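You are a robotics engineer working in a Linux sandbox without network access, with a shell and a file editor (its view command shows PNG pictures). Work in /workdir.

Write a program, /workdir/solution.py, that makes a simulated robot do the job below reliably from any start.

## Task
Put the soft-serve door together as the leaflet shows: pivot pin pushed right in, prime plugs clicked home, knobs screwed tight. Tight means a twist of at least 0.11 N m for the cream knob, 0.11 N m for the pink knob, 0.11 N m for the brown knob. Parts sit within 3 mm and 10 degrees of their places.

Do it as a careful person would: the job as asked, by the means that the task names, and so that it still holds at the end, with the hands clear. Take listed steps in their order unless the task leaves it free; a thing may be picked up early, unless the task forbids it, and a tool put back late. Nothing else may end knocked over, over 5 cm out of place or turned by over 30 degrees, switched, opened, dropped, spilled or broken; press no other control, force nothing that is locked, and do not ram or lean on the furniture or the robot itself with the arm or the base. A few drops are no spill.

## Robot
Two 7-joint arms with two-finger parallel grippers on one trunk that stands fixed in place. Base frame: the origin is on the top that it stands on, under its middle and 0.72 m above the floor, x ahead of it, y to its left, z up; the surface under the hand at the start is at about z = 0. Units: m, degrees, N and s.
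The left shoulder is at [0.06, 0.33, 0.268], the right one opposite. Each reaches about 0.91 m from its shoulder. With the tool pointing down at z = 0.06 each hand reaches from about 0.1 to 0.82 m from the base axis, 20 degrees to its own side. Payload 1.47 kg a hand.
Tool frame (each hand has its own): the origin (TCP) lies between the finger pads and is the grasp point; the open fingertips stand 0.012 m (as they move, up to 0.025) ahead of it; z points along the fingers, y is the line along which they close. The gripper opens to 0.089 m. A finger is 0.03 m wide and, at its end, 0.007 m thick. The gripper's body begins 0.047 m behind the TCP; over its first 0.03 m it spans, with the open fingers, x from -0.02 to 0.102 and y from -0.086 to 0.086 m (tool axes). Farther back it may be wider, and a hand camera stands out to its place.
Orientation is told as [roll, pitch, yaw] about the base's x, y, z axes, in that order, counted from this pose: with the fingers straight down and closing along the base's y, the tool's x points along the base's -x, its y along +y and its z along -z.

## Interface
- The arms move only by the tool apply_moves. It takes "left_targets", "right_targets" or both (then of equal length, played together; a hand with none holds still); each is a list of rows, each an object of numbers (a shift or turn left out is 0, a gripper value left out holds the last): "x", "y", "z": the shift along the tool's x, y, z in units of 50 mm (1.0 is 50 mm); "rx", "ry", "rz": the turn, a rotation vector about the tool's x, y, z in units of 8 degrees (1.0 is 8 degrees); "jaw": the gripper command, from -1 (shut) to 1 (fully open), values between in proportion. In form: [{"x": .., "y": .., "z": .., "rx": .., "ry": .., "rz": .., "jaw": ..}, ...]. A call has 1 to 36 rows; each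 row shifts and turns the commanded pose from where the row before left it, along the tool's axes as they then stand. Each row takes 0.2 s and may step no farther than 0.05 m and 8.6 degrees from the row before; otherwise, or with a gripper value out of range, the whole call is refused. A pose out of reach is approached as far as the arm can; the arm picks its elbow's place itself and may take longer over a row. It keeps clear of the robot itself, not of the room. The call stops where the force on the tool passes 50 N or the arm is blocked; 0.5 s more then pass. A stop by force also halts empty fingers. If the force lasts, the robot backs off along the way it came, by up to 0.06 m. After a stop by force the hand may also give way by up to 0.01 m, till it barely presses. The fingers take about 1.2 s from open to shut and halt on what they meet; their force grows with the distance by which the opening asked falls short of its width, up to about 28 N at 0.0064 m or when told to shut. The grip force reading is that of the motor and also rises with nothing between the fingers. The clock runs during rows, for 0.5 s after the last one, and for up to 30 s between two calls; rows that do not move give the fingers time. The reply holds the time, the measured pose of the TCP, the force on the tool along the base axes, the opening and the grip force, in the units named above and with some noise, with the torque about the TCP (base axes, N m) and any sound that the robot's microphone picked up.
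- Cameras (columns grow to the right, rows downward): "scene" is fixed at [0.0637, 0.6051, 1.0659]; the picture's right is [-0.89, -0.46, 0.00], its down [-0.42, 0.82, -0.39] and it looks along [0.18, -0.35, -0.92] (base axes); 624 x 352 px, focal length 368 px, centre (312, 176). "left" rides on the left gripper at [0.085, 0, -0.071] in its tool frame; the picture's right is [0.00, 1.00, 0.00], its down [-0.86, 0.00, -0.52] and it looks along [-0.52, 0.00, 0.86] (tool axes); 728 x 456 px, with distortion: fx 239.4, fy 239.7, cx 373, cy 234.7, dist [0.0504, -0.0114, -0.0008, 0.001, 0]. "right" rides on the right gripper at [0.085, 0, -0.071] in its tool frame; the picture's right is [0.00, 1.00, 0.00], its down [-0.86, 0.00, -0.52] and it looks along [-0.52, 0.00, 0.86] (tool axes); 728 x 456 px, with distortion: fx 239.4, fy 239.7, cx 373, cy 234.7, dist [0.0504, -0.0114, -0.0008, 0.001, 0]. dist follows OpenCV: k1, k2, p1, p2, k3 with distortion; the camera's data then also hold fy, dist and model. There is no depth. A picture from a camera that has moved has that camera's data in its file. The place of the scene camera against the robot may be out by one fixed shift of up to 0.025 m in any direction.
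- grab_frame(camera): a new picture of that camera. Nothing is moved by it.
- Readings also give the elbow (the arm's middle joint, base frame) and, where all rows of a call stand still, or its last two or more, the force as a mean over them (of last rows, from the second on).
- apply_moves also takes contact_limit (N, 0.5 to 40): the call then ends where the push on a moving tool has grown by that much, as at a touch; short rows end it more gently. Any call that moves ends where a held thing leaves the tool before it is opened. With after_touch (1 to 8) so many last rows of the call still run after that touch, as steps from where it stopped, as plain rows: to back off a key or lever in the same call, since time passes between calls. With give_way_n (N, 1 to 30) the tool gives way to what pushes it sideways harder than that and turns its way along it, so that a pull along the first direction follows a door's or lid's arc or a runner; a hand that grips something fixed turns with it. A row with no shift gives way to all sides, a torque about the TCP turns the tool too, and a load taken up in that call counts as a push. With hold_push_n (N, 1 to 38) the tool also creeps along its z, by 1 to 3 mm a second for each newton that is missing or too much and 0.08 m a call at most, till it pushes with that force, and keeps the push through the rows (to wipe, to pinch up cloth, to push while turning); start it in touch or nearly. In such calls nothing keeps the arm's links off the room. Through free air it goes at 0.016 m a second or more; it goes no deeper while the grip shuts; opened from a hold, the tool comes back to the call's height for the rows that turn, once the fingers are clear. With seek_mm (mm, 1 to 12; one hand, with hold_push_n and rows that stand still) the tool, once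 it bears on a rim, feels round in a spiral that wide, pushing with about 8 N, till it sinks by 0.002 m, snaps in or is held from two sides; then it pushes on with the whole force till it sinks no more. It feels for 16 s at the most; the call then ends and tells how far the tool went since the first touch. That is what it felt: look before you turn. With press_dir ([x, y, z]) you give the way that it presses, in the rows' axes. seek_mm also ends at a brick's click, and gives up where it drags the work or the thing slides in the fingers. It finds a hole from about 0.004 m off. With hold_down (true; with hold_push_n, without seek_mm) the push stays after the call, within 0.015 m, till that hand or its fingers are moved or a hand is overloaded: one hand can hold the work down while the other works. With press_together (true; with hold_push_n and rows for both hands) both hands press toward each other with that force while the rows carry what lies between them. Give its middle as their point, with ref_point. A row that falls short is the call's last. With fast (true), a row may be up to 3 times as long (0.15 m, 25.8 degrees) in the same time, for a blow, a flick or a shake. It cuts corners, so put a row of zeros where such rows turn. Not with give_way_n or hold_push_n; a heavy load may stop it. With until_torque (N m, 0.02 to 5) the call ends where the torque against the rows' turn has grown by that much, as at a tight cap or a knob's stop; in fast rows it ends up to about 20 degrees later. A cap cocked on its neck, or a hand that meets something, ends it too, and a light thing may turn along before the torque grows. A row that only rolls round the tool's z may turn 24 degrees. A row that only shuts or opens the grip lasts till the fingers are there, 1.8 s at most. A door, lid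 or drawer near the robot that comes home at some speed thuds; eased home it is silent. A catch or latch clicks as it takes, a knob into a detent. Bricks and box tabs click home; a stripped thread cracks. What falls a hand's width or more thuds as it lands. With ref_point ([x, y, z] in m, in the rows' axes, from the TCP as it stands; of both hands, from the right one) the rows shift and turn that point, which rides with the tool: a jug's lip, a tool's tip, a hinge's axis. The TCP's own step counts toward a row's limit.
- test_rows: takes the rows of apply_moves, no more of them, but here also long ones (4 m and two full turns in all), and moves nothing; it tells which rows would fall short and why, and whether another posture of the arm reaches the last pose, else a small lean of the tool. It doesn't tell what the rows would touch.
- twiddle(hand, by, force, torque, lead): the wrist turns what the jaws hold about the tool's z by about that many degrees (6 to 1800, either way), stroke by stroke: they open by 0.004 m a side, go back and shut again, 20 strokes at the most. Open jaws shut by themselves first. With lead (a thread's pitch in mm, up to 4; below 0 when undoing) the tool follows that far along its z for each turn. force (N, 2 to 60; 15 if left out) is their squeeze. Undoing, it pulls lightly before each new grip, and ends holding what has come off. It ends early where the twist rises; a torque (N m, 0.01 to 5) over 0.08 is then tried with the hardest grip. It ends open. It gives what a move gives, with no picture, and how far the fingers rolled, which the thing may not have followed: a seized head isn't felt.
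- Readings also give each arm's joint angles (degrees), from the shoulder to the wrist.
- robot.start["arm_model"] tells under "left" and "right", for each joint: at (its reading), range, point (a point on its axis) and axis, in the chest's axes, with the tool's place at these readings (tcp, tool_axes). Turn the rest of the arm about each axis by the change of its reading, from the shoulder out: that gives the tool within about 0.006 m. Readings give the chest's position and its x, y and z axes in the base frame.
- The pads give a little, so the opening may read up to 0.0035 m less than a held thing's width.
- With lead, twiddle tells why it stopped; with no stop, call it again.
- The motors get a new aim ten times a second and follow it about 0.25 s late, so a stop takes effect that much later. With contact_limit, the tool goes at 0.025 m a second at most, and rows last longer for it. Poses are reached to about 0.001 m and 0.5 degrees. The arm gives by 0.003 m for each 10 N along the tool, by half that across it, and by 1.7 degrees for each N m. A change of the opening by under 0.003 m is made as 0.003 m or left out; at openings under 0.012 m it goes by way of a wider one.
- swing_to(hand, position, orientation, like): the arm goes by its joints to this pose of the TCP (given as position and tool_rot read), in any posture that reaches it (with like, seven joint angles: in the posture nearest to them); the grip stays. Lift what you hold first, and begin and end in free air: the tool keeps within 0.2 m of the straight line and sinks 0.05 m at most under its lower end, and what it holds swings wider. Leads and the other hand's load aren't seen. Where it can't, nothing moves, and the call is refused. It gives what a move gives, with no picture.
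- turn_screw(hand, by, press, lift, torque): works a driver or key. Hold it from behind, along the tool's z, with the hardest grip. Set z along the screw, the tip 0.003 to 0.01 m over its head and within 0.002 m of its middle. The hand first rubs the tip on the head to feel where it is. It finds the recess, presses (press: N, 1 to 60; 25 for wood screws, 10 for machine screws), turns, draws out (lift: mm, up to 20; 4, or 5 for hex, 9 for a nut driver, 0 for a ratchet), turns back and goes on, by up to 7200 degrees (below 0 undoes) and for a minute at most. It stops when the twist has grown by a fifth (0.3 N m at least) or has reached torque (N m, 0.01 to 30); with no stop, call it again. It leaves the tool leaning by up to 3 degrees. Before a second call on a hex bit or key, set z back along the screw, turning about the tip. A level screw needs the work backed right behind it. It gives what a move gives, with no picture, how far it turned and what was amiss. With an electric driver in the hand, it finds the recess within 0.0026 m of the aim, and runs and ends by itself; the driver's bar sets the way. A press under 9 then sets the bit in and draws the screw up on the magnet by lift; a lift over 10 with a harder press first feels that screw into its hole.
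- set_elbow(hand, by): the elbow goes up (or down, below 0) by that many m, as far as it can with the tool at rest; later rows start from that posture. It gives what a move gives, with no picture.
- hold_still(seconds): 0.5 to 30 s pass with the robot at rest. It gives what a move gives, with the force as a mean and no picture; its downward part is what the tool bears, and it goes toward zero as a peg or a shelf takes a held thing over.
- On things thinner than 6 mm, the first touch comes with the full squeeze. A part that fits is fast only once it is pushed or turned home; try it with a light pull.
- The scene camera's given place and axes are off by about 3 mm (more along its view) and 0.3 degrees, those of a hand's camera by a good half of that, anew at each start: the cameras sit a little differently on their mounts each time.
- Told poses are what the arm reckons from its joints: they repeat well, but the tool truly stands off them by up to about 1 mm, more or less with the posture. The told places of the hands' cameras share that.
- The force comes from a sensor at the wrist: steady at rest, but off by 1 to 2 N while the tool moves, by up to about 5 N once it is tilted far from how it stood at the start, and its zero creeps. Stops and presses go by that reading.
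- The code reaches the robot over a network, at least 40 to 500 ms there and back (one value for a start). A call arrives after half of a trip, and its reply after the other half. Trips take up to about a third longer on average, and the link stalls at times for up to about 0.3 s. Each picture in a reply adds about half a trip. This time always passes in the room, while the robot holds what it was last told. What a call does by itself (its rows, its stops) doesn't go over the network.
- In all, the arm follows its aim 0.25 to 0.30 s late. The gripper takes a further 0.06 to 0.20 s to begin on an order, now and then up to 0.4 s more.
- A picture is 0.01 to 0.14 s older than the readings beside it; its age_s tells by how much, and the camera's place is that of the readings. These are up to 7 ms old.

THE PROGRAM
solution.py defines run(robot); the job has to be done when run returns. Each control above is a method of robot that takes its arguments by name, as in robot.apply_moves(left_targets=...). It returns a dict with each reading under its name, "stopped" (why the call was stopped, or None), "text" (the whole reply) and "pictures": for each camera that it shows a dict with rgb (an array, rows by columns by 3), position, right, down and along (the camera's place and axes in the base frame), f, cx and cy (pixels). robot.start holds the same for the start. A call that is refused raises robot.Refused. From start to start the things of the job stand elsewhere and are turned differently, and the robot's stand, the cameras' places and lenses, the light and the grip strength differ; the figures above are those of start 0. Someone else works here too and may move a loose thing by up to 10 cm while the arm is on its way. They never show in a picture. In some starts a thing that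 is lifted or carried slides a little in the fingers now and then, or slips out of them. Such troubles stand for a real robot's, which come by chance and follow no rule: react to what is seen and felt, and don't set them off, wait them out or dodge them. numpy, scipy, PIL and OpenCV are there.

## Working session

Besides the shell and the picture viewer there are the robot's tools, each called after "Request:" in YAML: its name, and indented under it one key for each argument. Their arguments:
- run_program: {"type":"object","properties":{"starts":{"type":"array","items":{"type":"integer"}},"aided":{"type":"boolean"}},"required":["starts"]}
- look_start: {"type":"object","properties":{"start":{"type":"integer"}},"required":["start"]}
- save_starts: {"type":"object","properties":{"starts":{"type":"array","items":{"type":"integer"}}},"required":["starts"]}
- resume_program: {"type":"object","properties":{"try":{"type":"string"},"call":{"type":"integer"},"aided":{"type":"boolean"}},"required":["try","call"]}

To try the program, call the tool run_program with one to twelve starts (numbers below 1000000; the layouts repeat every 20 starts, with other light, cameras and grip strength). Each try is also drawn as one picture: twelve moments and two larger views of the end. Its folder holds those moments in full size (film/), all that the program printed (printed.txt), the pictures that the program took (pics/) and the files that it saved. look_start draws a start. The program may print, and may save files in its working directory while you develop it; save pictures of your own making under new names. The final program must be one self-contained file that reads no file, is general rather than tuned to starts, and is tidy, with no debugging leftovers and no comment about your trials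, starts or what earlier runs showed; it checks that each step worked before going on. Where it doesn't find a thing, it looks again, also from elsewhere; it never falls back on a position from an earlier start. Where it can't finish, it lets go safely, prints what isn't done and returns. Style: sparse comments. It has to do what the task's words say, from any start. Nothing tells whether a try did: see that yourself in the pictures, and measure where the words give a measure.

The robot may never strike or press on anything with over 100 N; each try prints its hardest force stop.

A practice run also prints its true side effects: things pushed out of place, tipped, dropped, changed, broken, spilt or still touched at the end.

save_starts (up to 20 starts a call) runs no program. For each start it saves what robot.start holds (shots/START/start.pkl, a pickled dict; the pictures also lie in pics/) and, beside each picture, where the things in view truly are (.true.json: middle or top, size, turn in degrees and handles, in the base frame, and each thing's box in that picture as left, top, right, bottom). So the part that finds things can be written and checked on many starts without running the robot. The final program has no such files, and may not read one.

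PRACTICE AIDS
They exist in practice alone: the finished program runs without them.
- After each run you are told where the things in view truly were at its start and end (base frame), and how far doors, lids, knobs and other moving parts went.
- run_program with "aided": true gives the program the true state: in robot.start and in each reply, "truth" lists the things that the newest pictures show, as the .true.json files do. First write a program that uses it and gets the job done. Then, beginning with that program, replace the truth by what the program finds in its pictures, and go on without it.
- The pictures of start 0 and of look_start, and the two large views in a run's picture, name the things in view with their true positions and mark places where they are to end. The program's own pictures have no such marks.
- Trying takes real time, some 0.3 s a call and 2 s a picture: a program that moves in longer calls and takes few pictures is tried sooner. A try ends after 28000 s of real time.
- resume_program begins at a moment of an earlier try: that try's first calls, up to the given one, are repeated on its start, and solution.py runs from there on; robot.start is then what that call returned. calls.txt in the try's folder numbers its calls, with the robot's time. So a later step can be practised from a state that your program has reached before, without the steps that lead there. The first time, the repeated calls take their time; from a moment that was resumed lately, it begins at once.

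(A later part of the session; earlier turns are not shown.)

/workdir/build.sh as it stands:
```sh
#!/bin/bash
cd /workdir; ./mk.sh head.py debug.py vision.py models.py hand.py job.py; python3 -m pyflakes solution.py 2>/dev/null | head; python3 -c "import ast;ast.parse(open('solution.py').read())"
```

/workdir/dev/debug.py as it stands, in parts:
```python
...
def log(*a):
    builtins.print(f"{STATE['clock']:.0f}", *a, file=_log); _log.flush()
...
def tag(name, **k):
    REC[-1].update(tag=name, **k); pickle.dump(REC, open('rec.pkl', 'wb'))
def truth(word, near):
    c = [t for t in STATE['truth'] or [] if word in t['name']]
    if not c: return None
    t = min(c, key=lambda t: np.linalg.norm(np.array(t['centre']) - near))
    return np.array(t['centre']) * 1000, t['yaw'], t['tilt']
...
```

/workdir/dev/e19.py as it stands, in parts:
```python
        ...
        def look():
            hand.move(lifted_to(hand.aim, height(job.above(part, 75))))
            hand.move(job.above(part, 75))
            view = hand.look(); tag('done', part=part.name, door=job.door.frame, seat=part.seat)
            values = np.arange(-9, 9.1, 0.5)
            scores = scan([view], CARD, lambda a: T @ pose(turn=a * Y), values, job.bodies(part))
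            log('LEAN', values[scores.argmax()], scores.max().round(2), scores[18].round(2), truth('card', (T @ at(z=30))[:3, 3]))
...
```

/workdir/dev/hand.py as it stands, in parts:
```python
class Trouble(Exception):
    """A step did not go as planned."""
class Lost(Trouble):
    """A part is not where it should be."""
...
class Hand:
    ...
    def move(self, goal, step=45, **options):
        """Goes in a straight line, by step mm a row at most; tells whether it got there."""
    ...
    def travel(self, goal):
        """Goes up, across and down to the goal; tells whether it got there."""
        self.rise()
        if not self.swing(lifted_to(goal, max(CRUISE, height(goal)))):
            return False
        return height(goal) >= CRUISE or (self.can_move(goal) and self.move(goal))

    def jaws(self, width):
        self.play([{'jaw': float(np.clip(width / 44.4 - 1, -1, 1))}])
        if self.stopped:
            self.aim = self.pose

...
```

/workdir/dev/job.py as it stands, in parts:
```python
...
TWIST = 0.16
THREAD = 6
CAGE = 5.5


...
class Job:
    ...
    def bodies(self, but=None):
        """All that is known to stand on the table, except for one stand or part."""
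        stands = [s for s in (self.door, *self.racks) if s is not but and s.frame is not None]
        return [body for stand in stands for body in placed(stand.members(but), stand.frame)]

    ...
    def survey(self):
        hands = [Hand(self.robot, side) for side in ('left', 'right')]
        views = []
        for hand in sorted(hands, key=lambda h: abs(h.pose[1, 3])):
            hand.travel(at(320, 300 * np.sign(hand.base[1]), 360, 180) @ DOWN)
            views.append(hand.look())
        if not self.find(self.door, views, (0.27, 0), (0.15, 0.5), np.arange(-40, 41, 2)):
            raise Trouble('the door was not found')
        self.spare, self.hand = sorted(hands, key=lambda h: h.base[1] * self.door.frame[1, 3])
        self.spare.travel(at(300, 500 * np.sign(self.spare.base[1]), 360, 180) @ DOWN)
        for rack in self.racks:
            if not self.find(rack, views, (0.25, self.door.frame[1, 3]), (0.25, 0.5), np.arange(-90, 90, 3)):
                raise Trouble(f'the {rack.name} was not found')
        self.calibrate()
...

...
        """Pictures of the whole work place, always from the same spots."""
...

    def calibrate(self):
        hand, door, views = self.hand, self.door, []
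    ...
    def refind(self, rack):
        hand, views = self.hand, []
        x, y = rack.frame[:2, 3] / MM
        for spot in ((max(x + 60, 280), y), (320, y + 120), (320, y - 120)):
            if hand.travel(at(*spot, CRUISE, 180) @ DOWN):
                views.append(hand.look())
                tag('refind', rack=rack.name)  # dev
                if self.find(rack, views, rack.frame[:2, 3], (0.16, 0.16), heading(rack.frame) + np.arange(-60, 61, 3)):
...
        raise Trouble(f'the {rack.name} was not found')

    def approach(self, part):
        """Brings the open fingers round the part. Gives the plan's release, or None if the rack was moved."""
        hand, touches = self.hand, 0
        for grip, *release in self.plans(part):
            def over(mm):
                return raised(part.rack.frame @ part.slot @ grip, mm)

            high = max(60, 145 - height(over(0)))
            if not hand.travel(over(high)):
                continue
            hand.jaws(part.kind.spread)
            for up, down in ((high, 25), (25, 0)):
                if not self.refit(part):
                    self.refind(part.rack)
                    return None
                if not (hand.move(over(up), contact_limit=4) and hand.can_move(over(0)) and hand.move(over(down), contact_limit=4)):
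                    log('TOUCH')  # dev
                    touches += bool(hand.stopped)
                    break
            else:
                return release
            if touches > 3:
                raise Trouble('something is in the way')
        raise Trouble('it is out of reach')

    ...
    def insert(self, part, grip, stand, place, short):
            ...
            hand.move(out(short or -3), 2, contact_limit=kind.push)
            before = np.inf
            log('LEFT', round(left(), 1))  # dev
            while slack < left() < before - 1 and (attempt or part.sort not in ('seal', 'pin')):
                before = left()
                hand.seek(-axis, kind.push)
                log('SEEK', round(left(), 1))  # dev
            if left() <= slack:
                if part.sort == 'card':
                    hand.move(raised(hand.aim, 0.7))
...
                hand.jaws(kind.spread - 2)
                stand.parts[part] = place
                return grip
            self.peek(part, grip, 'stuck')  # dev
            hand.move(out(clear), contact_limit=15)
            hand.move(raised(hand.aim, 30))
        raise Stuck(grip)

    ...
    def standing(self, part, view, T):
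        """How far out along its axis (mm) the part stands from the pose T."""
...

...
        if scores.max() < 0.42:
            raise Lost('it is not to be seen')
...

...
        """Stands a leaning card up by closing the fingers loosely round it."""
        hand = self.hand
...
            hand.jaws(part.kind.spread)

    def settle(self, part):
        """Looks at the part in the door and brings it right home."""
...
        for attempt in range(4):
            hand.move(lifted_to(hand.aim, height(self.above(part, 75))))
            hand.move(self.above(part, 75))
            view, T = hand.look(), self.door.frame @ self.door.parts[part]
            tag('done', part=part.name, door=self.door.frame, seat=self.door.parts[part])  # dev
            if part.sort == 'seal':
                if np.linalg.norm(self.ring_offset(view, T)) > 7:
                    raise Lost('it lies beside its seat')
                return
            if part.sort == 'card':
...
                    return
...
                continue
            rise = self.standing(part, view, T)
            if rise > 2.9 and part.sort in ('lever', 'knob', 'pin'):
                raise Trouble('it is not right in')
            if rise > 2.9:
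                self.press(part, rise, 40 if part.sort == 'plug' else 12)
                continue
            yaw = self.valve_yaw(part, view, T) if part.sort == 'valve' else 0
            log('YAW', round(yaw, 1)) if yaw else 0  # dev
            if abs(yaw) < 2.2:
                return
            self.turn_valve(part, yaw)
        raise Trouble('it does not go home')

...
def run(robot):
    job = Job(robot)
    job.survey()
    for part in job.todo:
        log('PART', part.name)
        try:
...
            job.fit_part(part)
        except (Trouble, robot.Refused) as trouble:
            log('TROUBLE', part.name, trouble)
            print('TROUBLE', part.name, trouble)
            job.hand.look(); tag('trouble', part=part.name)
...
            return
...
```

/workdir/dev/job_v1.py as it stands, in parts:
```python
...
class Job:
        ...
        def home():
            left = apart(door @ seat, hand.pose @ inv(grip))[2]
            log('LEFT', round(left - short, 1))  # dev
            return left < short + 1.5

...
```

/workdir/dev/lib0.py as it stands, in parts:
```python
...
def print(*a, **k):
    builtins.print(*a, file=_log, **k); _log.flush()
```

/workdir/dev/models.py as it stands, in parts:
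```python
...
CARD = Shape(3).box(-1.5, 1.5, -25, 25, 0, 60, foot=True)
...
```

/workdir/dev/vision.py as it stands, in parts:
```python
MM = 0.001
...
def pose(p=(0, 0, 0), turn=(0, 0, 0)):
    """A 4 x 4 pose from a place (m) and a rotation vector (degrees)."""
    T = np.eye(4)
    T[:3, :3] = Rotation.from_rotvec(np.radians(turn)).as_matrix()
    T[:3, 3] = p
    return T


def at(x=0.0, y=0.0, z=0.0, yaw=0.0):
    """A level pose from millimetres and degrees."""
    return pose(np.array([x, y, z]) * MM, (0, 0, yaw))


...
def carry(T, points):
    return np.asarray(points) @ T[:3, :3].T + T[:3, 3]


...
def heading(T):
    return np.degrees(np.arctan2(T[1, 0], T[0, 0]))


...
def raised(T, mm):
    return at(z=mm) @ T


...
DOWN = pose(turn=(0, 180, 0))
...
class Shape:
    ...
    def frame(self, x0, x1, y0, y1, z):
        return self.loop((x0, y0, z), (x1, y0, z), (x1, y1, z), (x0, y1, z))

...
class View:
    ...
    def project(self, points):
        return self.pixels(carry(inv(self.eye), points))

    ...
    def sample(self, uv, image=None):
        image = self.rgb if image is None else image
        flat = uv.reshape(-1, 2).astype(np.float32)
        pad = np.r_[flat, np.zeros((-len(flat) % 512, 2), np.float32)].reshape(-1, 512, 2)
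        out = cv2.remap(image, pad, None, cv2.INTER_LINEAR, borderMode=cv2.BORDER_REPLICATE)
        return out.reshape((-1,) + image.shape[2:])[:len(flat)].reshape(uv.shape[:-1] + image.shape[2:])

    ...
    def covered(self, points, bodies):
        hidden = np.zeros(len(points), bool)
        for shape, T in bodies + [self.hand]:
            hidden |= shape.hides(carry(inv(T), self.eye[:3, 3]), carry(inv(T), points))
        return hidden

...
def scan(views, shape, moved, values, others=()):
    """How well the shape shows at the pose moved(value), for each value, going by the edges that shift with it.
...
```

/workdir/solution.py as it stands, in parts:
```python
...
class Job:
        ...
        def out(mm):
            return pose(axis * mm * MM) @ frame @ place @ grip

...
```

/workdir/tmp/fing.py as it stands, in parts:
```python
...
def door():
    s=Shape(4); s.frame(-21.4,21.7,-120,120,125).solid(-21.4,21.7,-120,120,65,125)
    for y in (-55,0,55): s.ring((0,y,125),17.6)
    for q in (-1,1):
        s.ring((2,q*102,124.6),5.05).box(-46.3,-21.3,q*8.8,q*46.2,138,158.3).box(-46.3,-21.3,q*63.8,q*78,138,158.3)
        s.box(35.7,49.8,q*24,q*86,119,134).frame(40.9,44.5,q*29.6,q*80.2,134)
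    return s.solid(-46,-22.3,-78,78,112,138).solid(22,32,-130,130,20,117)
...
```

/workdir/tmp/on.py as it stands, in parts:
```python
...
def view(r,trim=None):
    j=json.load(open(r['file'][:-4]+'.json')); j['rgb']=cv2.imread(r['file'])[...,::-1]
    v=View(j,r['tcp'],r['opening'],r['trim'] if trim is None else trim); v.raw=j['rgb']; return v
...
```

```bash
cd /workdir
python3 - <<'E'
s=open('dev/job.py').read()
s=s.replace("""                if part.sort == 'card':
                    hand.move(raised(hand.aim, 0.7))
                hand.jaws(kind.spread - 2)
""","""                if part.sort == 'card':
                    hand.move(raised(hand.aim, 0.7))
                    hand.jaws(CAGE)
                hand.jaws(kind.spread - 2)
""")
s=s.replace("THREAD = 6\n","THREAD = 6\nCAGE = 5.5\n")
s=s.replace("""    def settle(self, part):
        \"\"\"Looks at the part in the door and brings it right home.\"\"\"
        hand = self.hand
        for _ in range(4):
""","""    def leaning(self, part, view, T):
        values = np.arange(-8, 8.1, 0.5)
        scores = scan([view], CARD, lambda angle: T @ pose(turn=angle * Y), values, self.bodies(part))
        log('STANDS', values[scores.argmax()], round(scores.max(), 2), round(scores[np.abs(values) < 2].max(), 2), truth(part.sort, (T @ at(z=30))[:3, 3]))  # dev
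        if scores.max() < 0.42:
            raise Lost('it is not to be seen')
        return scores[np.abs(values) < 2].max() < 0.8 * scores.max()

    def right_card(self, part, tool):
        \"\"\"Stands a leaning card up by closing the fingers loosely round it.\"\"\"
        hand = self.hand
        hand.jaws(part.kind.spread + 4)
        hand.move(raised(tool, 60))
        if hand.move(tool, contact_limit=4):
            hand.jaws(CAGE)
            hand.jaws(part.kind.spread)

    def settle(self, part):
        \"\"\"Looks at the part in the door and brings it right home.\"\"\"
        hand, released = self.hand, self.hand.aim
        for attempt in range(4):
""")
s=s.replace("""            rise = self.standing(part, view, T)
            if rise > 2.9 and""","""            if part.sort == 'card':
                if not self.leaning(part, view, T) or attempt > 1:
                    return
                self.right_card(part, released)
                continue
            rise = self.standing(part, view, T)
            if rise > 2.9 and""")
s=s.replace("""heading(rack.frame) + np.arange(-60, 61, 3)):
                    return
""","""heading(rack.frame) + np.arange(-60, 61, 3)):
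                    return views
""")
s=s.replace("""    def approach(self, part):""","""    def colour(self, part, views):
        spots = np.mgrid[0:1, -20:21:4, 44:58:2] if part.sort == 'card' else np.mgrid[-4:5:2, -4:5:2, 36:41:2]
        points = carry(part.rack.frame @ part.slot, spots.reshape(3, -1).T * MM)
        seen = np.vstack([view.sample(view.project(points))[~view.covered(points, self.bodies(part))] for view in views])
        if len(seen) < 10:
            raise Trouble(f'a {part.sort} is hidden')
        return np.median(seen, 0)

    def sort_out(self):
        \"\"\"Tells the cards and the knobs apart by their colours.\"\"\"
        rack = self.racks[2]
        views = self.refind(rack)
        for sort, looks in (('card', (1, 0), ), ('knob', (1, 0.7, 0))):
            pass

    def approach(self, part):""") if False else s
s=s.replace("""        self.calibrate()

""","""        self.calibrate()
        self.before = self.overview()

    def overview(self):
        \"\"\"Pictures of the whole work place, always from the same spots.\"\"\"
        hand, views, middle = self.hand, {}, self.door.frame[1, 3] / MM
        for x, y in ((300, -260), (470, -130), (330, 0), (470, 130), (300, 260)):
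            if hand.travel(at(x, middle + y, 360, 180) @ DOWN):
                views[x, y] = hand.look()
                tag('over', spot=(x, y))  # dev
        return views

""")
s=s.replace("""            job.hand.look(); tag('trouble', part=part.name)
            job.hand.travel(job.door.frame @ at(60, 0, 360, 180) @ DOWN)
            job.hand.look(); tag('trouble', part=part.name)
            return""","""            job.hand.look(); tag('trouble', part=part.name)
            job.hand.rise(); job.hand.jaws(89); job.overview()
            return
    job.hand.travel(job.door.frame @ at(90, 0, 360, 180) @ DOWN)""")
s=s.replace("""        log('PART', part.name)
        try:
""","""        log('PART', part.name)
        try:
            if part.name == 'vanilla card':
                job.refind(part.rack); tag('colour', frame=part.rack.frame)
""")
open('dev/job.py','w').write(s)
E
./build.sh; cat dev/e16.py | head -50
```

```text
def run(robot):
    job = Job(robot)
    job.survey()
    hand = job.hand
    rng = np.random.default_rng(int(abs(job.racks[0].frame[0, 3]) * 1e6))
    def survey(name):
        side = np.sign(hand.base[1])
        for x, y in ((320, 300 * side), (330, 0), (300, 520 * side)):
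            hand.travel(at(x, y, 360, 180) @ DOWN)
            hand.look(); tag(name, door=job.door.frame, racks=[r.frame for r in job.racks], present=[p.name for r in job.racks for p in r.parts])
    survey('before')
    for i in (0, 3, 6, 9, 13, 15, 18, 12, 1, 4, 7, 10, 14, 16, 19):
        part = job.todo[i]
        try:
            grip, seat, short = job.pick(part)
        except Trouble as t:
            log('TROUBLE', t); continue
        a = lifted_to(hand.aim, CRUISE); b = lifted_to(job.door.frame @ seat @ grip, CRUISE)
        hand.rise()
        u = rng.uniform(0, 1)
        pa, pb = complex(*(a[:2, 3] - hand.base)), complex(*(b[:2, 3] - hand.base))
        def along(u):
            p = pa * (pb / pa) ** u
            T = a @ nudge(apart(a, b) * u); T[:2, 3] = hand.base + (p.real, p.imag); return T
        hand.swing(along(u))
        rows = hand.rows(along(u + 0.35), 30); rows[0]['jaw'] = (part.kind.spread + 10) / 44.4 - 1
        hand.play(rows); hand.aim = hand.pose
        robot.hold_still(seconds=4)
        log('DROP', part.name, brief(along(u + 0.1))[:2])
        hand.travel(at(320, 250 * np.sign(hand.base[1]), 360, 180) @ DOWN)
    survey('after')
```

Request:
run_program:
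  starts: [20,21,22,23,24,25,26,27,28,29,30,31]
  aided: true

```text
start 20: the program ran to its end; ended at 1579 s after 722 calls; force stops 0; side effects: none; picture: runs/033_start20/film.png
truly, at the start (base frame, m): spout seal middle [0.327, 0.568, 0.021], turned -91.0 degrees; spout liner middle [0.169, 0.601, 0.052], turned -69.0 degrees; draw valve middle [0.118, 0.581, 0.048], turned -69.0 degrees; draw lever middle [0.22, 0.016, 0.042], turned -111.0 degrees; spout seal middle [0.326, 0.513, 0.021], turned -91.0 degrees; spout liner middle [0.189, 0.55, 0.052], turned -69.0 degrees; draw valve middle [0.137, 0.53, 0.048], turned -69.0 degrees; draw lever middle [0.2, -0.035, 0.042], turned -111.0 degrees; spout seal middle [0.325, 0.458, 0.021], turned -91.0 degrees; spout liner middle [0.209, 0.498, 0.052], turned -69.0 degrees; draw valve middle [0.157, 0.479, 0.048], turned -69.0 degrees; draw lever middle [0.181, -0.087, 0.042], turned -111.0 degrees; pivot pin middle [0.302, -0.077, 0.032], turned -7.0 degrees; chocolate card middle [0.149, 0.027, 0.045], turned -111.0 degrees; cream knob middle [0.251, -0.055, 0.039], turned -111.0 degrees; pink knob middle [0.232, -0.106, 0.039], turned -111.0 degrees
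truly, at the end (base frame, m): spout seal middle [0.236, 0.304, 0.124], turned -92.0 degrees; spout liner middle [0.236, 0.305, 0.091], turned -92.0 degrees; draw valve middle [0.236, 0.304, 0.122], turned -94.0 degrees; draw lever middle [0.219, 0.305, 0.173], turned -92.0 degrees; spout seal middle [0.235, 0.25, 0.124], turned -84.0 degrees; spout liner middle [0.235, 0.249, 0.091], turned -84.0 degrees; draw valve middle [0.235, 0.249, 0.122], turned -94.0 degrees; draw lever middle [0.219, 0.249, 0.173], turned -92.0 degrees; spout seal middle [0.236, 0.195, 0.124], turned -88.0 degrees; spout liner middle [0.236, 0.195, 0.091], turned -88.0 degrees; draw valve middle [0.236, 0.194, 0.122], turned -94.0 degrees; draw lever middle [0.219, 0.195, 0.173], turned -90.0 degrees; pivot pin middle [0.203, 0.236, 0.147], turned 2.0 degrees; vanilla card middle [0.278, 0.305, 0.152], turned -90.0 degrees; chocolate card middle [0.279, 0.195, 0.152], turned -90.0 degrees; cream knob middle [0.203, 0.305, 0.221], turned -92.0 degrees

start 21: the program ran to its end; ended at 1412 s after 721 calls; force stops 0; side effects: none; picture: runs/033_start21/film.png
truly, at the start (base frame, m): spout seal middle [0.327, 0.556, 0.021], turned -109.0 degrees; spout liner middle [0.108, 0.602, 0.052], turned -76.0 degrees; draw valve middle [0.055, 0.589, 0.048], turned -76.0 degrees; draw lever middle [0.201, 0.009, 0.042], turned -77.0 degrees; spout seal middle [0.309, 0.504, 0.021], turned -109.0 degrees; spout liner middle [0.121, 0.549, 0.052], turned -76.0 degrees; draw valve middle [0.067, 0.536, 0.048], turned -76.0 degrees; draw lever middle [0.213, -0.044, 0.042], turned -77.0 degrees; spout seal middle [0.291, 0.452, 0.021], turned -109.0 degrees; spout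 liner middle [0.134, 0.495, 0.052], turned -76.0 degrees; draw valve middle [0.08, 0.482, 0.048], turned -76.0 degrees; draw lever middle [0.225, -0.098, 0.042], turned -77.0 degrees; pivot pin middle [0.321, -0.023, 0.032], turned 26.0 degrees; vanilla card middle [0.153, -0.099, 0.045], turned -77.0 degrees; chocolate card middle [0.136, -0.021, 0.045], turned -77.0 degrees; cream knob middle [0.266, -0.032, 0.039], turned -77.0 degrees
truly, at the end (base frame, m): spout seal middle [0.236, 0.305, 0.124], turned -90.0 degrees; spout liner middle [0.236, 0.305, 0.091], turned -93.0 degrees; draw valve middle [0.236, 0.304, 0.122], turned -93.0 degrees; draw lever middle [0.219, 0.304, 0.173], turned -93.0 degrees; spout seal middle [0.236, 0.25, 0.124], turned -90.0 degrees; spout liner middle [0.236, 0.25, 0.091], turned -92.0 degrees; draw valve middle [0.236, 0.249, 0.122], turned -93.0 degrees; draw lever middle [0.219, 0.249, 0.173], turned -93.0 degrees; spout seal middle [0.236, 0.195, 0.124], turned -102.0 degrees; spout liner middle [0.236, 0.195, 0.091], turned -103.0 degrees; draw valve middle [0.236, 0.194, 0.122], turned -94.0 degrees; draw lever middle [0.218, 0.194, 0.173], turned -92.0 degrees; pivot pin middle [0.203, 0.236, 0.147], turned 178.0 degrees; vanilla card middle [0.278, 0.305, 0.152], turned -90.0 degrees; chocolate card middle [0.279, 0.195, 0.152], turned -90.0 degrees; cream knob middle [0.203, 0.305, 0.221], turned -92.0 degrees

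start 22: the program ran to its end; ended at 1484 s after 739 calls; force stops 0; side effects: none; picture: runs/033_start22/film.png
truly, at the start (base frame, m): spout seal middle [0.232, 0.609, 0.021], turned -89.0 degrees; spout liner middle [0.119, 0.591, 0.052], turned -83.0 degrees; draw valve middle [0.064, 0.584, 0.048], turned -83.0 degrees; draw lever middle [0.213, -0.021, 0.042], turned -115.0 degrees; spout seal middle [0.232, 0.554, 0.021], turned -89.0 degrees; spout liner middle [0.126, 0.536, 0.052], turned -83.0 degrees; draw valve middle [0.071, 0.529, 0.048], turned -83.0 degrees; draw lever middle [0.19, -0.071, 0.042], turned -115.0 degrees; spout seal middle [0.233, 0.499, 0.021], turned -89.0 degrees; spout liner middle [0.132, 0.481, 0.052], turned -83.0 degrees; draw valve middle [0.078, 0.475, 0.048], turned -83.0 degrees; draw lever middle [0.166, -0.121, 0.042], turned -115.0 degrees; pivot pin middle [0.287, -0.121, 0.032], turned -12.0 degrees; cream knob middle [0.239, -0.094, 0.039], turned -115.0 degrees; pink knob middle [0.215, -0.144, 0.039], turned -115.0 degrees; brown knob middle [0.262, -0.045, 0.039], turned -115.0 degrees
truly, at the end (base frame, m): spout seal middle [0.236, 0.305, 0.124], turned -87.0 degrees; spout liner middle [0.236, 0.305, 0.091], turned -91.0 degrees; draw valve middle [0.236, 0.304, 0.122], turned -91.0 degrees; draw lever middle [0.219, 0.305, 0.173], turned -90.0 degrees; spout seal middle [0.236, 0.25, 0.124], turned -92.0 degrees; spout liner middle [0.235, 0.25, 0.091], turned -90.0 degrees; draw valve middle [0.236, 0.249, 0.122], turned -92.0 degrees; draw lever middle [0.219, 0.25, 0.173], turned -91.0 degrees; spout seal middle [0.236, 0.195, 0.124], turned -88.0 degrees; spout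 liner middle [0.236, 0.195, 0.091], turned -121.0 degrees; draw valve middle [0.236, 0.194, 0.122], turned -91.0 degrees; draw lever middle [0.219, 0.195, 0.173], turned -92.0 degrees; pivot pin middle [0.203, 0.237, 0.147], turned 178.0 degrees; vanilla card middle [0.278, 0.304, 0.152], turned -90.0 degrees; chocolate card middle [0.278, 0.194, 0.152], turned -90.0 degrees; cream knob middle [0.203, 0.305, 0.221], turned -90.0 degrees

start 23: the program ran to its end; ended at 1467 s after 736 calls; force stops 0; side effects: none; picture: runs/033_start23/film.png
truly, at the start (base frame, m): spout seal middle [0.344, 0.632, 0.021], turned -114.0 degrees; spout liner middle [0.194, 0.575, 0.052], turned -108.0 degrees; draw valve middle [0.142, 0.592, 0.048], turned -108.0 degrees; draw lever middle [0.167, -0.015, 0.042], turned -75.0 degrees; spout seal middle [0.321, 0.582, 0.021], turned -114.0 degrees; spout liner middle [0.177, 0.523, 0.052], turned -108.0 degrees; draw valve middle [0.125, 0.54, 0.048], turned -108.0 degrees; draw lever middle [0.181, -0.068, 0.042], turned -75.0 degrees; spout seal middle [0.298, 0.532, 0.021], turned -114.0 degrees; spout liner middle [0.16, 0.471, 0.052], turned -108.0 degrees; draw valve middle [0.108, 0.488, 0.048], turned -108.0 degrees; draw lever middle [0.196, -0.121, 0.042], turned -75.0 degrees; pivot pin middle [0.288, -0.042, 0.032], turned 29.0 degrees; chocolate card middle [0.103, -0.049, 0.045], turned -75.0 degrees; cream knob middle [0.234, -0.054, 0.039], turned -75.0 degrees; pink knob middle [0.249, -0.107, 0.039], turned -75.0 degrees
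truly, at the end (base frame, m): spout seal middle [0.236, 0.305, 0.124], turned -91.0 degrees; spout liner middle [0.236, 0.305, 0.091], turned -92.0 degrees; draw valve middle [0.236, 0.304, 0.122], turned -92.0 degrees; draw lever middle [0.219, 0.305, 0.173], turned -91.0 degrees; spout seal middle [0.236, 0.25, 0.124], turned -92.0 degrees; spout liner middle [0.236, 0.249, 0.091], turned -91.0 degrees; draw valve middle [0.236, 0.249, 0.122], turned -93.0 degrees; draw lever middle [0.219, 0.25, 0.173], turned -92.0 degrees; spout seal middle [0.236, 0.195, 0.124], turned -89.0 degrees; spout liner middle [0.236, 0.195, 0.091], turned -124.0 degrees; draw valve middle [0.236, 0.194, 0.122], turned -94.0 degrees; draw lever middle [0.219, 0.195, 0.173], turned -91.0 degrees; pivot pin middle [0.203, 0.236, 0.147], turned -178.0 degrees; vanilla card middle [0.279, 0.305, 0.152], turned -90.0 degrees; chocolate card middle [0.278, 0.194, 0.152], turned -90.0 degrees; cream knob middle [0.203, 0.305, 0.221], turned -90.0 degrees

start 24: the program ran to its end; ended at 1386 s after 723 calls; force stops 0; side effects: none; picture: runs/033_start24/film.png
truly, at the start (base frame, m): spout seal middle [0.328, 0.641, 0.021], turned -89.0 degrees; spout liner middle [0.184, 0.578, 0.052], turned -112.0 degrees; draw valve middle [0.133, 0.599, 0.048], turned -112.0 degrees; draw lever middle [0.17, 0.026, 0.042], turned -80.0 degrees; spout seal middle [0.329, 0.586, 0.021], turned -89.0 degrees; spout liner middle [0.164, 0.527, 0.052], turned -112.0 degrees; draw valve middle [0.113, 0.548, 0.048], turned -112.0 degrees; draw lever middle [0.179, -0.028, 0.042], turned -80.0 degrees; spout seal middle [0.33, 0.531, 0.021], turned -89.0 degrees;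 spout liner middle [0.143, 0.476, 0.052], turned -112.0 degrees; draw valve middle [0.092, 0.497, 0.048], turned -112.0 degrees; draw lever middle [0.188, -0.083, 0.042], turned -80.0 degrees; pivot pin middle [0.287, -0.013, 0.032], turned 23.0 degrees; vanilla card middle [0.116, -0.08, 0.045], turned -80.0 degrees; chocolate card middle [0.103, -0.001, 0.045], turned -80.0 degrees; cream knob middle [0.232, -0.019, 0.039], turned -80.0 degrees
truly, at the end (base frame, m): spout seal middle [0.236, 0.305, 0.124], turned -92.0 degrees; spout liner middle [0.236, 0.305, 0.091], turned -93.0 degrees; draw valve middle [0.236, 0.304, 0.122], turned -92.0 degrees; draw lever middle [0.219, 0.305, 0.173], turned -91.0 degrees; spout seal middle [0.236, 0.25, 0.124], turned -90.0 degrees; spout liner middle [0.236, 0.25, 0.091], turned -93.0 degrees; draw valve middle [0.236, 0.249, 0.122], turned -93.0 degrees; draw lever middle [0.219, 0.249, 0.173], turned -93.0 degrees; spout seal middle [0.236, 0.195, 0.124], turned -95.0 degrees; spout liner middle [0.236, 0.195, 0.091], turned -123.0 degrees; draw valve middle [0.236, 0.194, 0.122], turned -92.0 degrees; draw lever middle [0.219, 0.195, 0.173], turned -92.0 degrees; pivot pin middle [0.203, 0.236, 0.147], turned 178.0 degrees; vanilla card middle [0.278, 0.304, 0.152], turned -90.0 degrees; chocolate card middle [0.279, 0.195, 0.152], turned -90.0 degrees; cream knob middle [0.203, 0.305, 0.221], turned -91.0 degrees

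start 25: the program ran to its end; ended at 1428 s after 725 calls; force stops 0; side effects: none; picture: runs/033_start25/film.png
truly, at the start (base frame, m): spout seal middle [0.384, 0.04, 0.021], turned -109.0 degrees; spout liner middle [0.215, 0.117, 0.052], turned -88.0 degrees; draw valve middle [0.16, 0.115, 0.048], turned -88.0 degrees; draw lever middle [0.192, -0.467, 0.042], turned -98.0 degrees; spout seal middle [0.366, -0.012, 0.021], turned -109.0 degrees; spout liner middle [0.217, 0.062, 0.052], turned -88.0 degrees; draw valve middle [0.162, 0.06, 0.048], turned -88.0 degrees; draw lever middle [0.184, -0.522, 0.042], turned -98.0 degrees; spout seal middle [0.348, -0.064, 0.021], turned -109.0 degrees; spout liner middle [0.219, 0.007, 0.052], turned -88.0 degrees; draw valve middle [0.164, 0.005, 0.048], turned -88.0 degrees; draw lever middle [0.176, -0.576, 0.042], turned -98.0 degrees; pivot pin middle [0.292, -0.541, 0.032], turned 5.0 degrees; vanilla card middle [0.108, -0.551, 0.045], turned -98.0 degrees; chocolate card middle [0.12, -0.472, 0.045], turned -98.0 degrees; cream knob middle [0.238, -0.53, 0.039], turned -98.0 degrees
truly, at the end (base frame, m): spout seal middle [0.236, -0.195, 0.124], turned -92.0 degrees; spout liner middle [0.236, -0.195, 0.091], turned -93.0 degrees; draw valve middle [0.236, -0.196, 0.122], turned -94.0 degrees; draw lever middle [0.218, -0.195, 0.173], turned -92.0 degrees; spout seal middle [0.235, -0.25, 0.124], turned -99.0 degrees; spout liner middle [0.235, -0.25, 0.091], turned -85.0 degrees; draw valve middle [0.235, -0.251, 0.122], turned -94.0 degrees; draw lever middle [0.218, -0.25, 0.173], turned -91.0 degrees; spout seal middle [0.235, -0.305, 0.124], turned -88.0 degrees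; spout liner middle [0.236, -0.305, 0.091], turned -90.0 degrees; draw valve middle [0.236, -0.306, 0.122], turned -91.0 degrees; draw lever middle [0.218, -0.305, 0.173], turned -91.0 degrees; pivot pin middle [0.203, -0.264, 0.147], turned 4.0 degrees; vanilla card middle [0.278, -0.195, 0.152], turned -90.0 degrees; chocolate card middle [0.278, -0.306, 0.152], turned -90.0 degrees; cream knob middle [0.203, -0.195, 0.221], turned -91.0 degrees

start 26: the program ran to its end; ended at 1562 s after 731 calls; force stops 0; side effects: none; picture: runs/033_start26/film.png
truly, at the start (base frame, m): spout seal middle [0.275, 0.547, 0.021], turned -67.0 degrees; spout liner middle [0.164, 0.634, 0.052], turned -80.0 degrees; draw valve middle [0.11, 0.624, 0.048], turned -80.0 degrees; draw lever middle [0.165, 0.061, 0.042], turned -98.0 degrees; spout seal middle [0.296, 0.496, 0.021], turned -67.0 degrees; spout liner middle [0.174, 0.58, 0.052], turned -80.0 degrees; draw valve middle [0.119, 0.57, 0.048], turned -80.0 degrees; draw lever middle [0.157, 0.006, 0.042], turned -98.0 degrees; spout seal middle [0.318, 0.446, 0.021], turned -67.0 degrees; spout liner middle [0.183, 0.526, 0.052], turned -80.0 degrees; draw valve middle [0.129, 0.516, 0.048], turned -80.0 degrees; draw lever middle [0.149, -0.048, 0.042], turned -98.0 degrees; pivot pin middle [0.265, -0.012, 0.032], turned 6.0 degrees; vanilla card middle [0.081, -0.023, 0.045], turned -98.0 degrees; cream knob middle [0.211, -0.001, 0.039], turned -98.0 degrees; pink knob middle [0.203, -0.056, 0.039], turned -98.0 degrees
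truly, at the end (base frame, m): spout seal middle [0.236, 0.306, 0.124], turned -92.0 degrees; spout liner middle [0.236, 0.305, 0.091], turned -84.0 degrees; draw valve middle [0.236, 0.304, 0.122], turned -94.0 degrees; draw lever middle [0.219, 0.304, 0.173], turned -92.0 degrees; spout liner middle [0.236, 0.25, 0.091], turned -93.0 degrees; draw valve middle [0.236, 0.249, 0.122], turned -93.0 degrees; draw lever middle [0.219, 0.25, 0.173], turned -91.0 degrees; spout seal middle [0.236, 0.195, 0.124], turned -92.0 degrees; spout liner middle [0.236, 0.194, 0.091], turned -91.0 degrees; draw valve middle [0.236, 0.194, 0.122], turned -91.0 degrees; draw lever middle [0.219, 0.195, 0.173], turned -90.0 degrees; pivot pin middle [0.203, 0.236, 0.147], turned 179.0 degrees; vanilla card middle [0.279, 0.304, 0.152], turned -90.0 degrees; chocolate card middle [0.278, 0.194, 0.152], turned -90.0 degrees; cream knob middle [0.203, 0.305, 0.221], turned -92.0 degrees; pink knob middle [0.203, 0.25, 0.221], turned -91.0 degrees

start 27: the program ran to its end; ended at 1577 s after 721 calls; force stops 0; side effects: none; picture: runs/033_start27/film.png
truly, at the start (base frame, m): spout seal middle [0.377, 0.511, 0.021], turned -106.0 degrees; spout liner middle [0.223, 0.557, 0.052], turned -127.0 degrees; draw valve middle [0.18, 0.59, 0.048], turned -127.0 degrees; draw lever middle [0.194, -0.051, 0.042], turned -59.0 degrees; spout seal middle [0.362, 0.459, 0.021], turned -106.0 degrees; spout liner middle [0.19, 0.513, 0.052], turned -127.0 degrees; draw valve middle [0.146, 0.546, 0.048], turned -127.0 degrees; draw lever middle [0.222, -0.098, 0.042], turned -59.0 degrees; spout seal middle [0.347, 0.406, 0.021], turned -106.0 degrees; spout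 liner middle [0.157, 0.469, 0.052], turned -127.0 degrees; draw valve middle [0.113, 0.502, 0.048], turned -127.0 degrees; draw lever middle [0.251, -0.145, 0.042], turned -59.0 degrees; pivot pin middle [0.318, -0.043, 0.032], turned 45.0 degrees; vanilla card middle [0.183, -0.168, 0.045], turned -59.0 degrees; chocolate card middle [0.141, -0.1, 0.045], turned -59.0 degrees; cream knob middle [0.269, -0.069, 0.039], turned -59.0 degrees
truly, at the end (base frame, m): spout seal middle [0.235, 0.305, 0.124], turned -92.0 degrees; spout liner middle [0.236, 0.305, 0.091], turned -77.0 degrees; draw valve middle [0.236, 0.304, 0.122], turned -93.0 degrees; draw lever middle [0.218, 0.305, 0.173], turned -90.0 degrees; spout seal middle [0.235, 0.25, 0.124], turned -93.0 degrees; spout liner middle [0.236, 0.25, 0.091], turned -92.0 degrees; draw valve middle [0.236, 0.249, 0.122], turned -93.0 degrees; draw lever middle [0.219, 0.25, 0.173], turned -92.0 degrees; spout seal middle [0.236, 0.195, 0.124], turned -91.0 degrees; spout liner middle [0.236, 0.195, 0.091], turned -151.0 degrees; draw valve middle [0.236, 0.194, 0.122], turned -92.0 degrees; draw lever middle [0.219, 0.195, 0.173], turned -92.0 degrees; pivot pin middle [0.203, 0.236, 0.147], turned 179.0 degrees; vanilla card middle [0.278, 0.304, 0.152], turned -90.0 degrees; chocolate card middle [0.279, 0.195, 0.152], turned -90.0 degrees; cream knob middle [0.203, 0.305, 0.221], turned -90.0 degrees

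start 28: the program ran to its end; ended at 1485 s after 737 calls; force stops 0; side effects: none; picture: runs/033_start28/film.png
truly, at the start (base frame, m): spout seal middle [0.384, 0.522, 0.021], turned -95.0 degrees; spout liner middle [0.125, 0.579, 0.052], turned -89.0 degrees; draw valve middle [0.07, 0.578, 0.048], turned -89.0 degrees; draw lever middle [0.23, -0.028, 0.042], turned -88.0 degrees; spout seal middle [0.379, 0.467, 0.021], turned -95.0 degrees; spout liner middle [0.126, 0.524, 0.052], turned -89.0 degrees; draw valve middle [0.071, 0.523, 0.048], turned -89.0 degrees; draw lever middle [0.233, -0.083, 0.042], turned -88.0 degrees; spout seal middle [0.375, 0.412, 0.021], turned -95.0 degrees; spout liner middle [0.127, 0.469, 0.052], turned -89.0 degrees; draw valve middle [0.072, 0.468, 0.048], turned -89.0 degrees; draw lever middle [0.235, -0.138, 0.042], turned -88.0 degrees; pivot pin middle [0.342, -0.082, 0.032], turned 16.0 degrees; vanilla card middle [0.164, -0.126, 0.045], turned -88.0 degrees; chocolate card middle [0.161, -0.046, 0.045], turned -88.0 degrees; cream knob middle [0.287, -0.081, 0.039], turned -88.0 degrees
truly, at the end (base frame, m): spout seal middle [0.235, 0.305, 0.124], turned -85.0 degrees; spout liner middle [0.235, 0.305, 0.091], turned -84.0 degrees; draw valve middle [0.236, 0.304, 0.122], turned -94.0 degrees; draw lever middle [0.218, 0.305, 0.173], turned -91.0 degrees; spout seal middle [0.235, 0.25, 0.124], turned -91.0 degrees; spout liner middle [0.235, 0.25, 0.091], turned -91.0 degrees; draw valve middle [0.236, 0.249, 0.122], turned -92.0 degrees; draw lever middle [0.219, 0.25, 0.173], turned -90.0 degrees; spout liner middle [0.236, 0.195, 0.091], turned -120.0 degrees; draw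 valve middle [0.236, 0.194, 0.122], turned -91.0 degrees; draw lever middle [0.219, 0.195, 0.173], turned -90.0 degrees; pivot pin middle [0.203, 0.236, 0.147], turned 167.0 degrees; vanilla card middle [0.278, 0.305, 0.152], turned -90.0 degrees; chocolate card middle [0.278, 0.196, 0.152], turned -90.0 degrees; cream knob middle [0.203, 0.305, 0.221], turned -92.0 degrees; pink knob middle [0.203, 0.25, 0.221], turned -90.0 degrees

start 29: the program ran to its end; ended at 1574 s after 734 calls; force stops 0; side effects: none; picture: runs/033_start29/film.png
truly, at the start (base frame, m): spout seal middle [0.369, 0.078, 0.021], turned -85.0 degrees; spout liner middle [0.224, 0.051, 0.052], turned -104.0 degrees; draw valve middle [0.17, 0.064, 0.048], turned -104.0 degrees; draw lever middle [0.181, -0.512, 0.042], turned -88.0 degrees; spout seal middle [0.373, 0.024, 0.021], turned -85.0 degrees; spout liner middle [0.21, -0.002, 0.052], turned -104.0 degrees; draw valve middle [0.157, 0.011, 0.048], turned -104.0 degrees; draw lever middle [0.183, -0.567, 0.042], turned -88.0 degrees; spout seal middle [0.378, -0.031, 0.021], turned -85.0 degrees; spout liner middle [0.197, -0.056, 0.052], turned -104.0 degrees; draw valve middle [0.143, -0.042, 0.048], turned -104.0 degrees; draw lever middle [0.185, -0.622, 0.042], turned -88.0 degrees; pivot pin middle [0.293, -0.566, 0.032], turned 16.0 degrees; vanilla card middle [0.114, -0.61, 0.045], turned -88.0 degrees; chocolate card middle [0.111, -0.53, 0.045], turned -88.0 degrees; cream knob middle [0.238, -0.565, 0.039], turned -88.0 degrees
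truly, at the end (base frame, m): spout seal middle [0.236, -0.195, 0.124], turned -92.0 degrees; spout liner middle [0.235, -0.195, 0.091], turned -93.0 degrees; draw valve middle [0.236, -0.196, 0.122], turned -92.0 degrees; draw lever middle [0.219, -0.195, 0.173], turned -91.0 degrees; spout seal middle [0.235, -0.251, 0.124], turned -93.0 degrees; spout liner middle [0.235, -0.25, 0.091], turned -94.0 degrees; draw valve middle [0.236, -0.251, 0.122], turned -93.0 degrees; draw lever middle [0.218, -0.25, 0.173], turned -90.0 degrees; spout seal middle [0.235, -0.306, 0.124], turned -93.0 degrees; spout liner middle [0.235, -0.305, 0.091], turned -93.0 degrees; draw valve middle [0.236, -0.306, 0.122], turned -94.0 degrees; draw lever middle [0.218, -0.305, 0.173], turned -92.0 degrees; pivot pin middle [0.203, -0.265, 0.147], turned 176.0 degrees; vanilla card middle [0.278, -0.195, 0.152], turned -90.0 degrees; chocolate card middle [0.278, -0.305, 0.152], turned -90.0 degrees; pink knob middle [0.203, -0.25, 0.221], turned -90.0 degrees

start 30: the program ran to its end; ended at 1586 s after 724 calls; force stops 0; side effects: none; picture: runs/033_start30/film.png
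truly, at the start (base frame, m): spout seal middle [0.338, 0.565, 0.021], turned -104.0 degrees; spout liner middle [0.214, 0.56, 0.052], turned -109.0 degrees; draw valve middle [0.162, 0.578, 0.048], turned -109.0 degrees; draw lever middle [0.291, -0.029, 0.042], turned -116.0 degrees; spout seal middle [0.324, 0.512, 0.021], turned -104.0 degrees; spout liner middle [0.196, 0.508, 0.052], turned -109.0 degrees; draw valve middle [0.144, 0.526, 0.048], turned -109.0 degrees; draw lever middle [0.268, -0.079, 0.042], turned -116.0 degrees; spout seal middle [0.311, 0.458, 0.021], turned -104.0 degrees; spout liner middle [0.178, 0.456, 0.052], turned -109.0 degrees; draw valve middle [0.126, 0.474, 0.048], turned -109.0 degrees; draw lever middle [0.244, -0.128, 0.042], turned -116.0 degrees; pivot pin middle [0.365, -0.129, 0.032], turned -12.0 degrees; vanilla card middle [0.187, -0.084, 0.045], turned -116.0 degrees; chocolate card middle [0.221, -0.012, 0.045], turned -116.0 degrees; cream knob middle [0.317, -0.102, 0.039], turned -116.0 degrees
truly, at the end (base frame, m): spout seal middle [0.235, 0.304, 0.124], turned -89.0 degrees; spout liner middle [0.236, 0.305, 0.091], turned -78.0 degrees; draw valve middle [0.236, 0.304, 0.122], turned -94.0 degrees; draw lever middle [0.219, 0.305, 0.173], turned -92.0 degrees; spout seal middle [0.236, 0.25, 0.124], turned -90.0 degrees; spout liner middle [0.236, 0.249, 0.091], turned -90.0 degrees; draw valve middle [0.236, 0.249, 0.122], turned -93.0 degrees; draw lever middle [0.219, 0.249, 0.173], turned -92.0 degrees; spout seal middle [0.236, 0.194, 0.124], turned -103.0 degrees; spout liner middle [0.236, 0.194, 0.091], turned -104.0 degrees; draw valve middle [0.236, 0.194, 0.122], turned -94.0 degrees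; draw lever middle [0.218, 0.194, 0.173], turned -91.0 degrees; pivot pin middle [0.203, 0.237, 0.147], turned 180.0 degrees; vanilla card middle [0.278, 0.305, 0.152], turned -90.0 degrees; chocolate card middle [0.278, 0.194, 0.152], turned -90.0 degrees; cream knob middle [0.203, 0.305, 0.221], turned -93.0 degrees

start 31: the program ran to its end; ended at 1561 s after 722 calls; force stops 0; side effects: none; picture: runs/033_start31/film.png
truly, at the start (base frame, m): spout seal middle [0.334, 0.102, 0.021], turned -94.0 degrees; spout liner middle [0.239, 0.134, 0.052], turned -93.0 degrees; draw valve middle [0.184, 0.136, 0.048], turned -93.0 degrees; draw lever middle [0.154, -0.511, 0.042], turned -90.0 degrees; spout seal middle [0.33, 0.047, 0.021], turned -94.0 degrees; spout liner middle [0.237, 0.079, 0.052], turned -93.0 degrees; draw valve middle [0.182, 0.081, 0.048], turned -93.0 degrees; draw lever middle [0.154, -0.566, 0.042], turned -90.0 degrees; spout seal middle [0.327, -0.008, 0.021], turned -94.0 degrees; spout liner middle [0.234, 0.024, 0.052], turned -93.0 degrees; draw valve middle [0.179, 0.026, 0.048], turned -93.0 degrees; draw lever middle [0.155, -0.621, 0.042], turned -90.0 degrees; pivot pin middle [0.264, -0.569, 0.032], turned 14.0 degrees; vanilla card middle [0.084, -0.606, 0.045], turned -90.0 degrees; chocolate card middle [0.084, -0.526, 0.045], turned -90.0 degrees; cream knob middle [0.209, -0.566, 0.039], turned -90.0 degrees
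truly, at the end (base frame, m): spout seal middle [0.236, -0.195, 0.124], turned -92.0 degrees; spout liner middle [0.236, -0.195, 0.091], turned -92.0 degrees; draw valve middle [0.236, -0.196, 0.122], turned -93.0 degrees; draw lever middle [0.219, -0.195, 0.173], turned -90.0 degrees; spout seal middle [0.236, -0.25, 0.124], turned -91.0 degrees; spout liner middle [0.236, -0.25, 0.091], turned -91.0 degrees; draw valve middle [0.235, -0.251, 0.122], turned -94.0 degrees; draw lever middle [0.219, -0.251, 0.173], turned -93.0 degrees; spout seal middle [0.236, -0.306, 0.124], turned -90.0 degrees; spout liner middle [0.236, -0.305, 0.091], turned -90.0 degrees; draw valve middle [0.236, -0.306, 0.122], turned -93.0 degrees; draw lever middle [0.219, -0.305, 0.173], turned -91.0 degrees; pivot pin middle [0.203, -0.264, 0.147], turned 179.0 degrees; vanilla card middle [0.278, -0.195, 0.152], turned -90.0 degrees; chocolate card middle [0.278, -0.306, 0.152], turned -90.0 degrees; cream knob middle [0.203, -0.195, 0.221], turned -93.0 degrees
```

```bash
cd /workdir && cp solution.py tmp/solution_033.py
for s in 20 21 22 23 24 25 26 27 28 29 30 31; do echo "== $s: $(grep -cE 'SEEK' runs/033_start$s/log.txt) seeks; $(grep -E '^[0-9]+ (SLIDE|NOTE|TROUBLE|TOUCH|REFUSED)' runs/033_start$s/log.txt | cut -c1-70 | tr '\n' '|') TIGHT $(grep TIGHT runs/033_start$s/log.txt | awk '{printf "%s ",$3}') snaps $(grep PRESSED runs/033_start$s/log.txt | awk '{printf "%s ",substr($NF,1,1)}')"; done
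python3 - <<'E'
import pickle,glob,re,numpy as np
for s in range(20,32):
    L=open(f'/workdir/runs/033_start{s}/log.txt').read().split('\n'); part=None; out=[]
    for l in L:
        if ' PART ' in l: part=l.split('PART ')[1]
        m=re.match(r'\d+ HELD high \[(.*)\] (-?\d+) (\d+)',l)
        if m:
            v=np.array(m[1].split(),float)
            if np.abs(v).max()>2 or (abs(int(m[2]))>2 and 'pin' not in part) or (int(m[3])>2 and 'pin' not in part): out.append((part,v.tolist(),m[2],m[3]))
    print(s,out)
E
```

```text
== 20: 3 seeks;  TIGHT 2080 2080 2080  snaps T T 
== 21: 4 seeks; 445 SLIDE [ -0.    0.  -11.5   0.    0.    0. ] [0.45, 0.6]| TIGHT 2080 2080 2080  snaps T F T 
== 22: 4 seeks;  TIGHT 2080 2080 2080  snaps T F F F T 
== 23: 6 seeks; 1239 SLIDE [-2.2 -0.   0.1 -0.   4.   0. ] [0.61, 0.8]| TIGHT 2080 2080 2080  snaps T T 
== 24: 1 seeks;  TIGHT 2080 2080 2080  snaps T F T 
== 25: 6 seeks;  TIGHT 2080 2080 2080  snaps F T T 
== 26: 6 seeks;  TIGHT 2080 2080 2080  snaps F T T 
== 27: 9 seeks;  TIGHT 2080 2080 2080  snaps T T 
== 28: 6 seeks;  TIGHT 2080 2080 2080  snaps T T 
== 29: 2 seeks;  TIGHT 2080 2080 2080  snaps F T F T 
== 30: 5 seeks; 390 SLIDE [-0. -0. -8.  0.  0.  0.] [0.38, 0.66]|448 SLIDE [0. 0. 0. 0. 0. 3.] [0.42, 0.4, 0.51]| TIGHT 2080 2080 2080  snaps T T 
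== 31: 1 seeks;  TIGHT 2080 2080 2080  snaps T T 
20 []
21 [('right lever', [-0.5, -0.2, 11.5], '0', '0')]
22 []
23 []
24 []
25 []
26 []
27 []
28 []
29 []
30 [('left liner', [0.5, -0.4, -0.7], '10', '0'), ('right valve', [0.7, 0.7, 7.6], '0', '1'), ('left lever', [0.7, -0.7, 0.1], '5', '1')]
31 []
```

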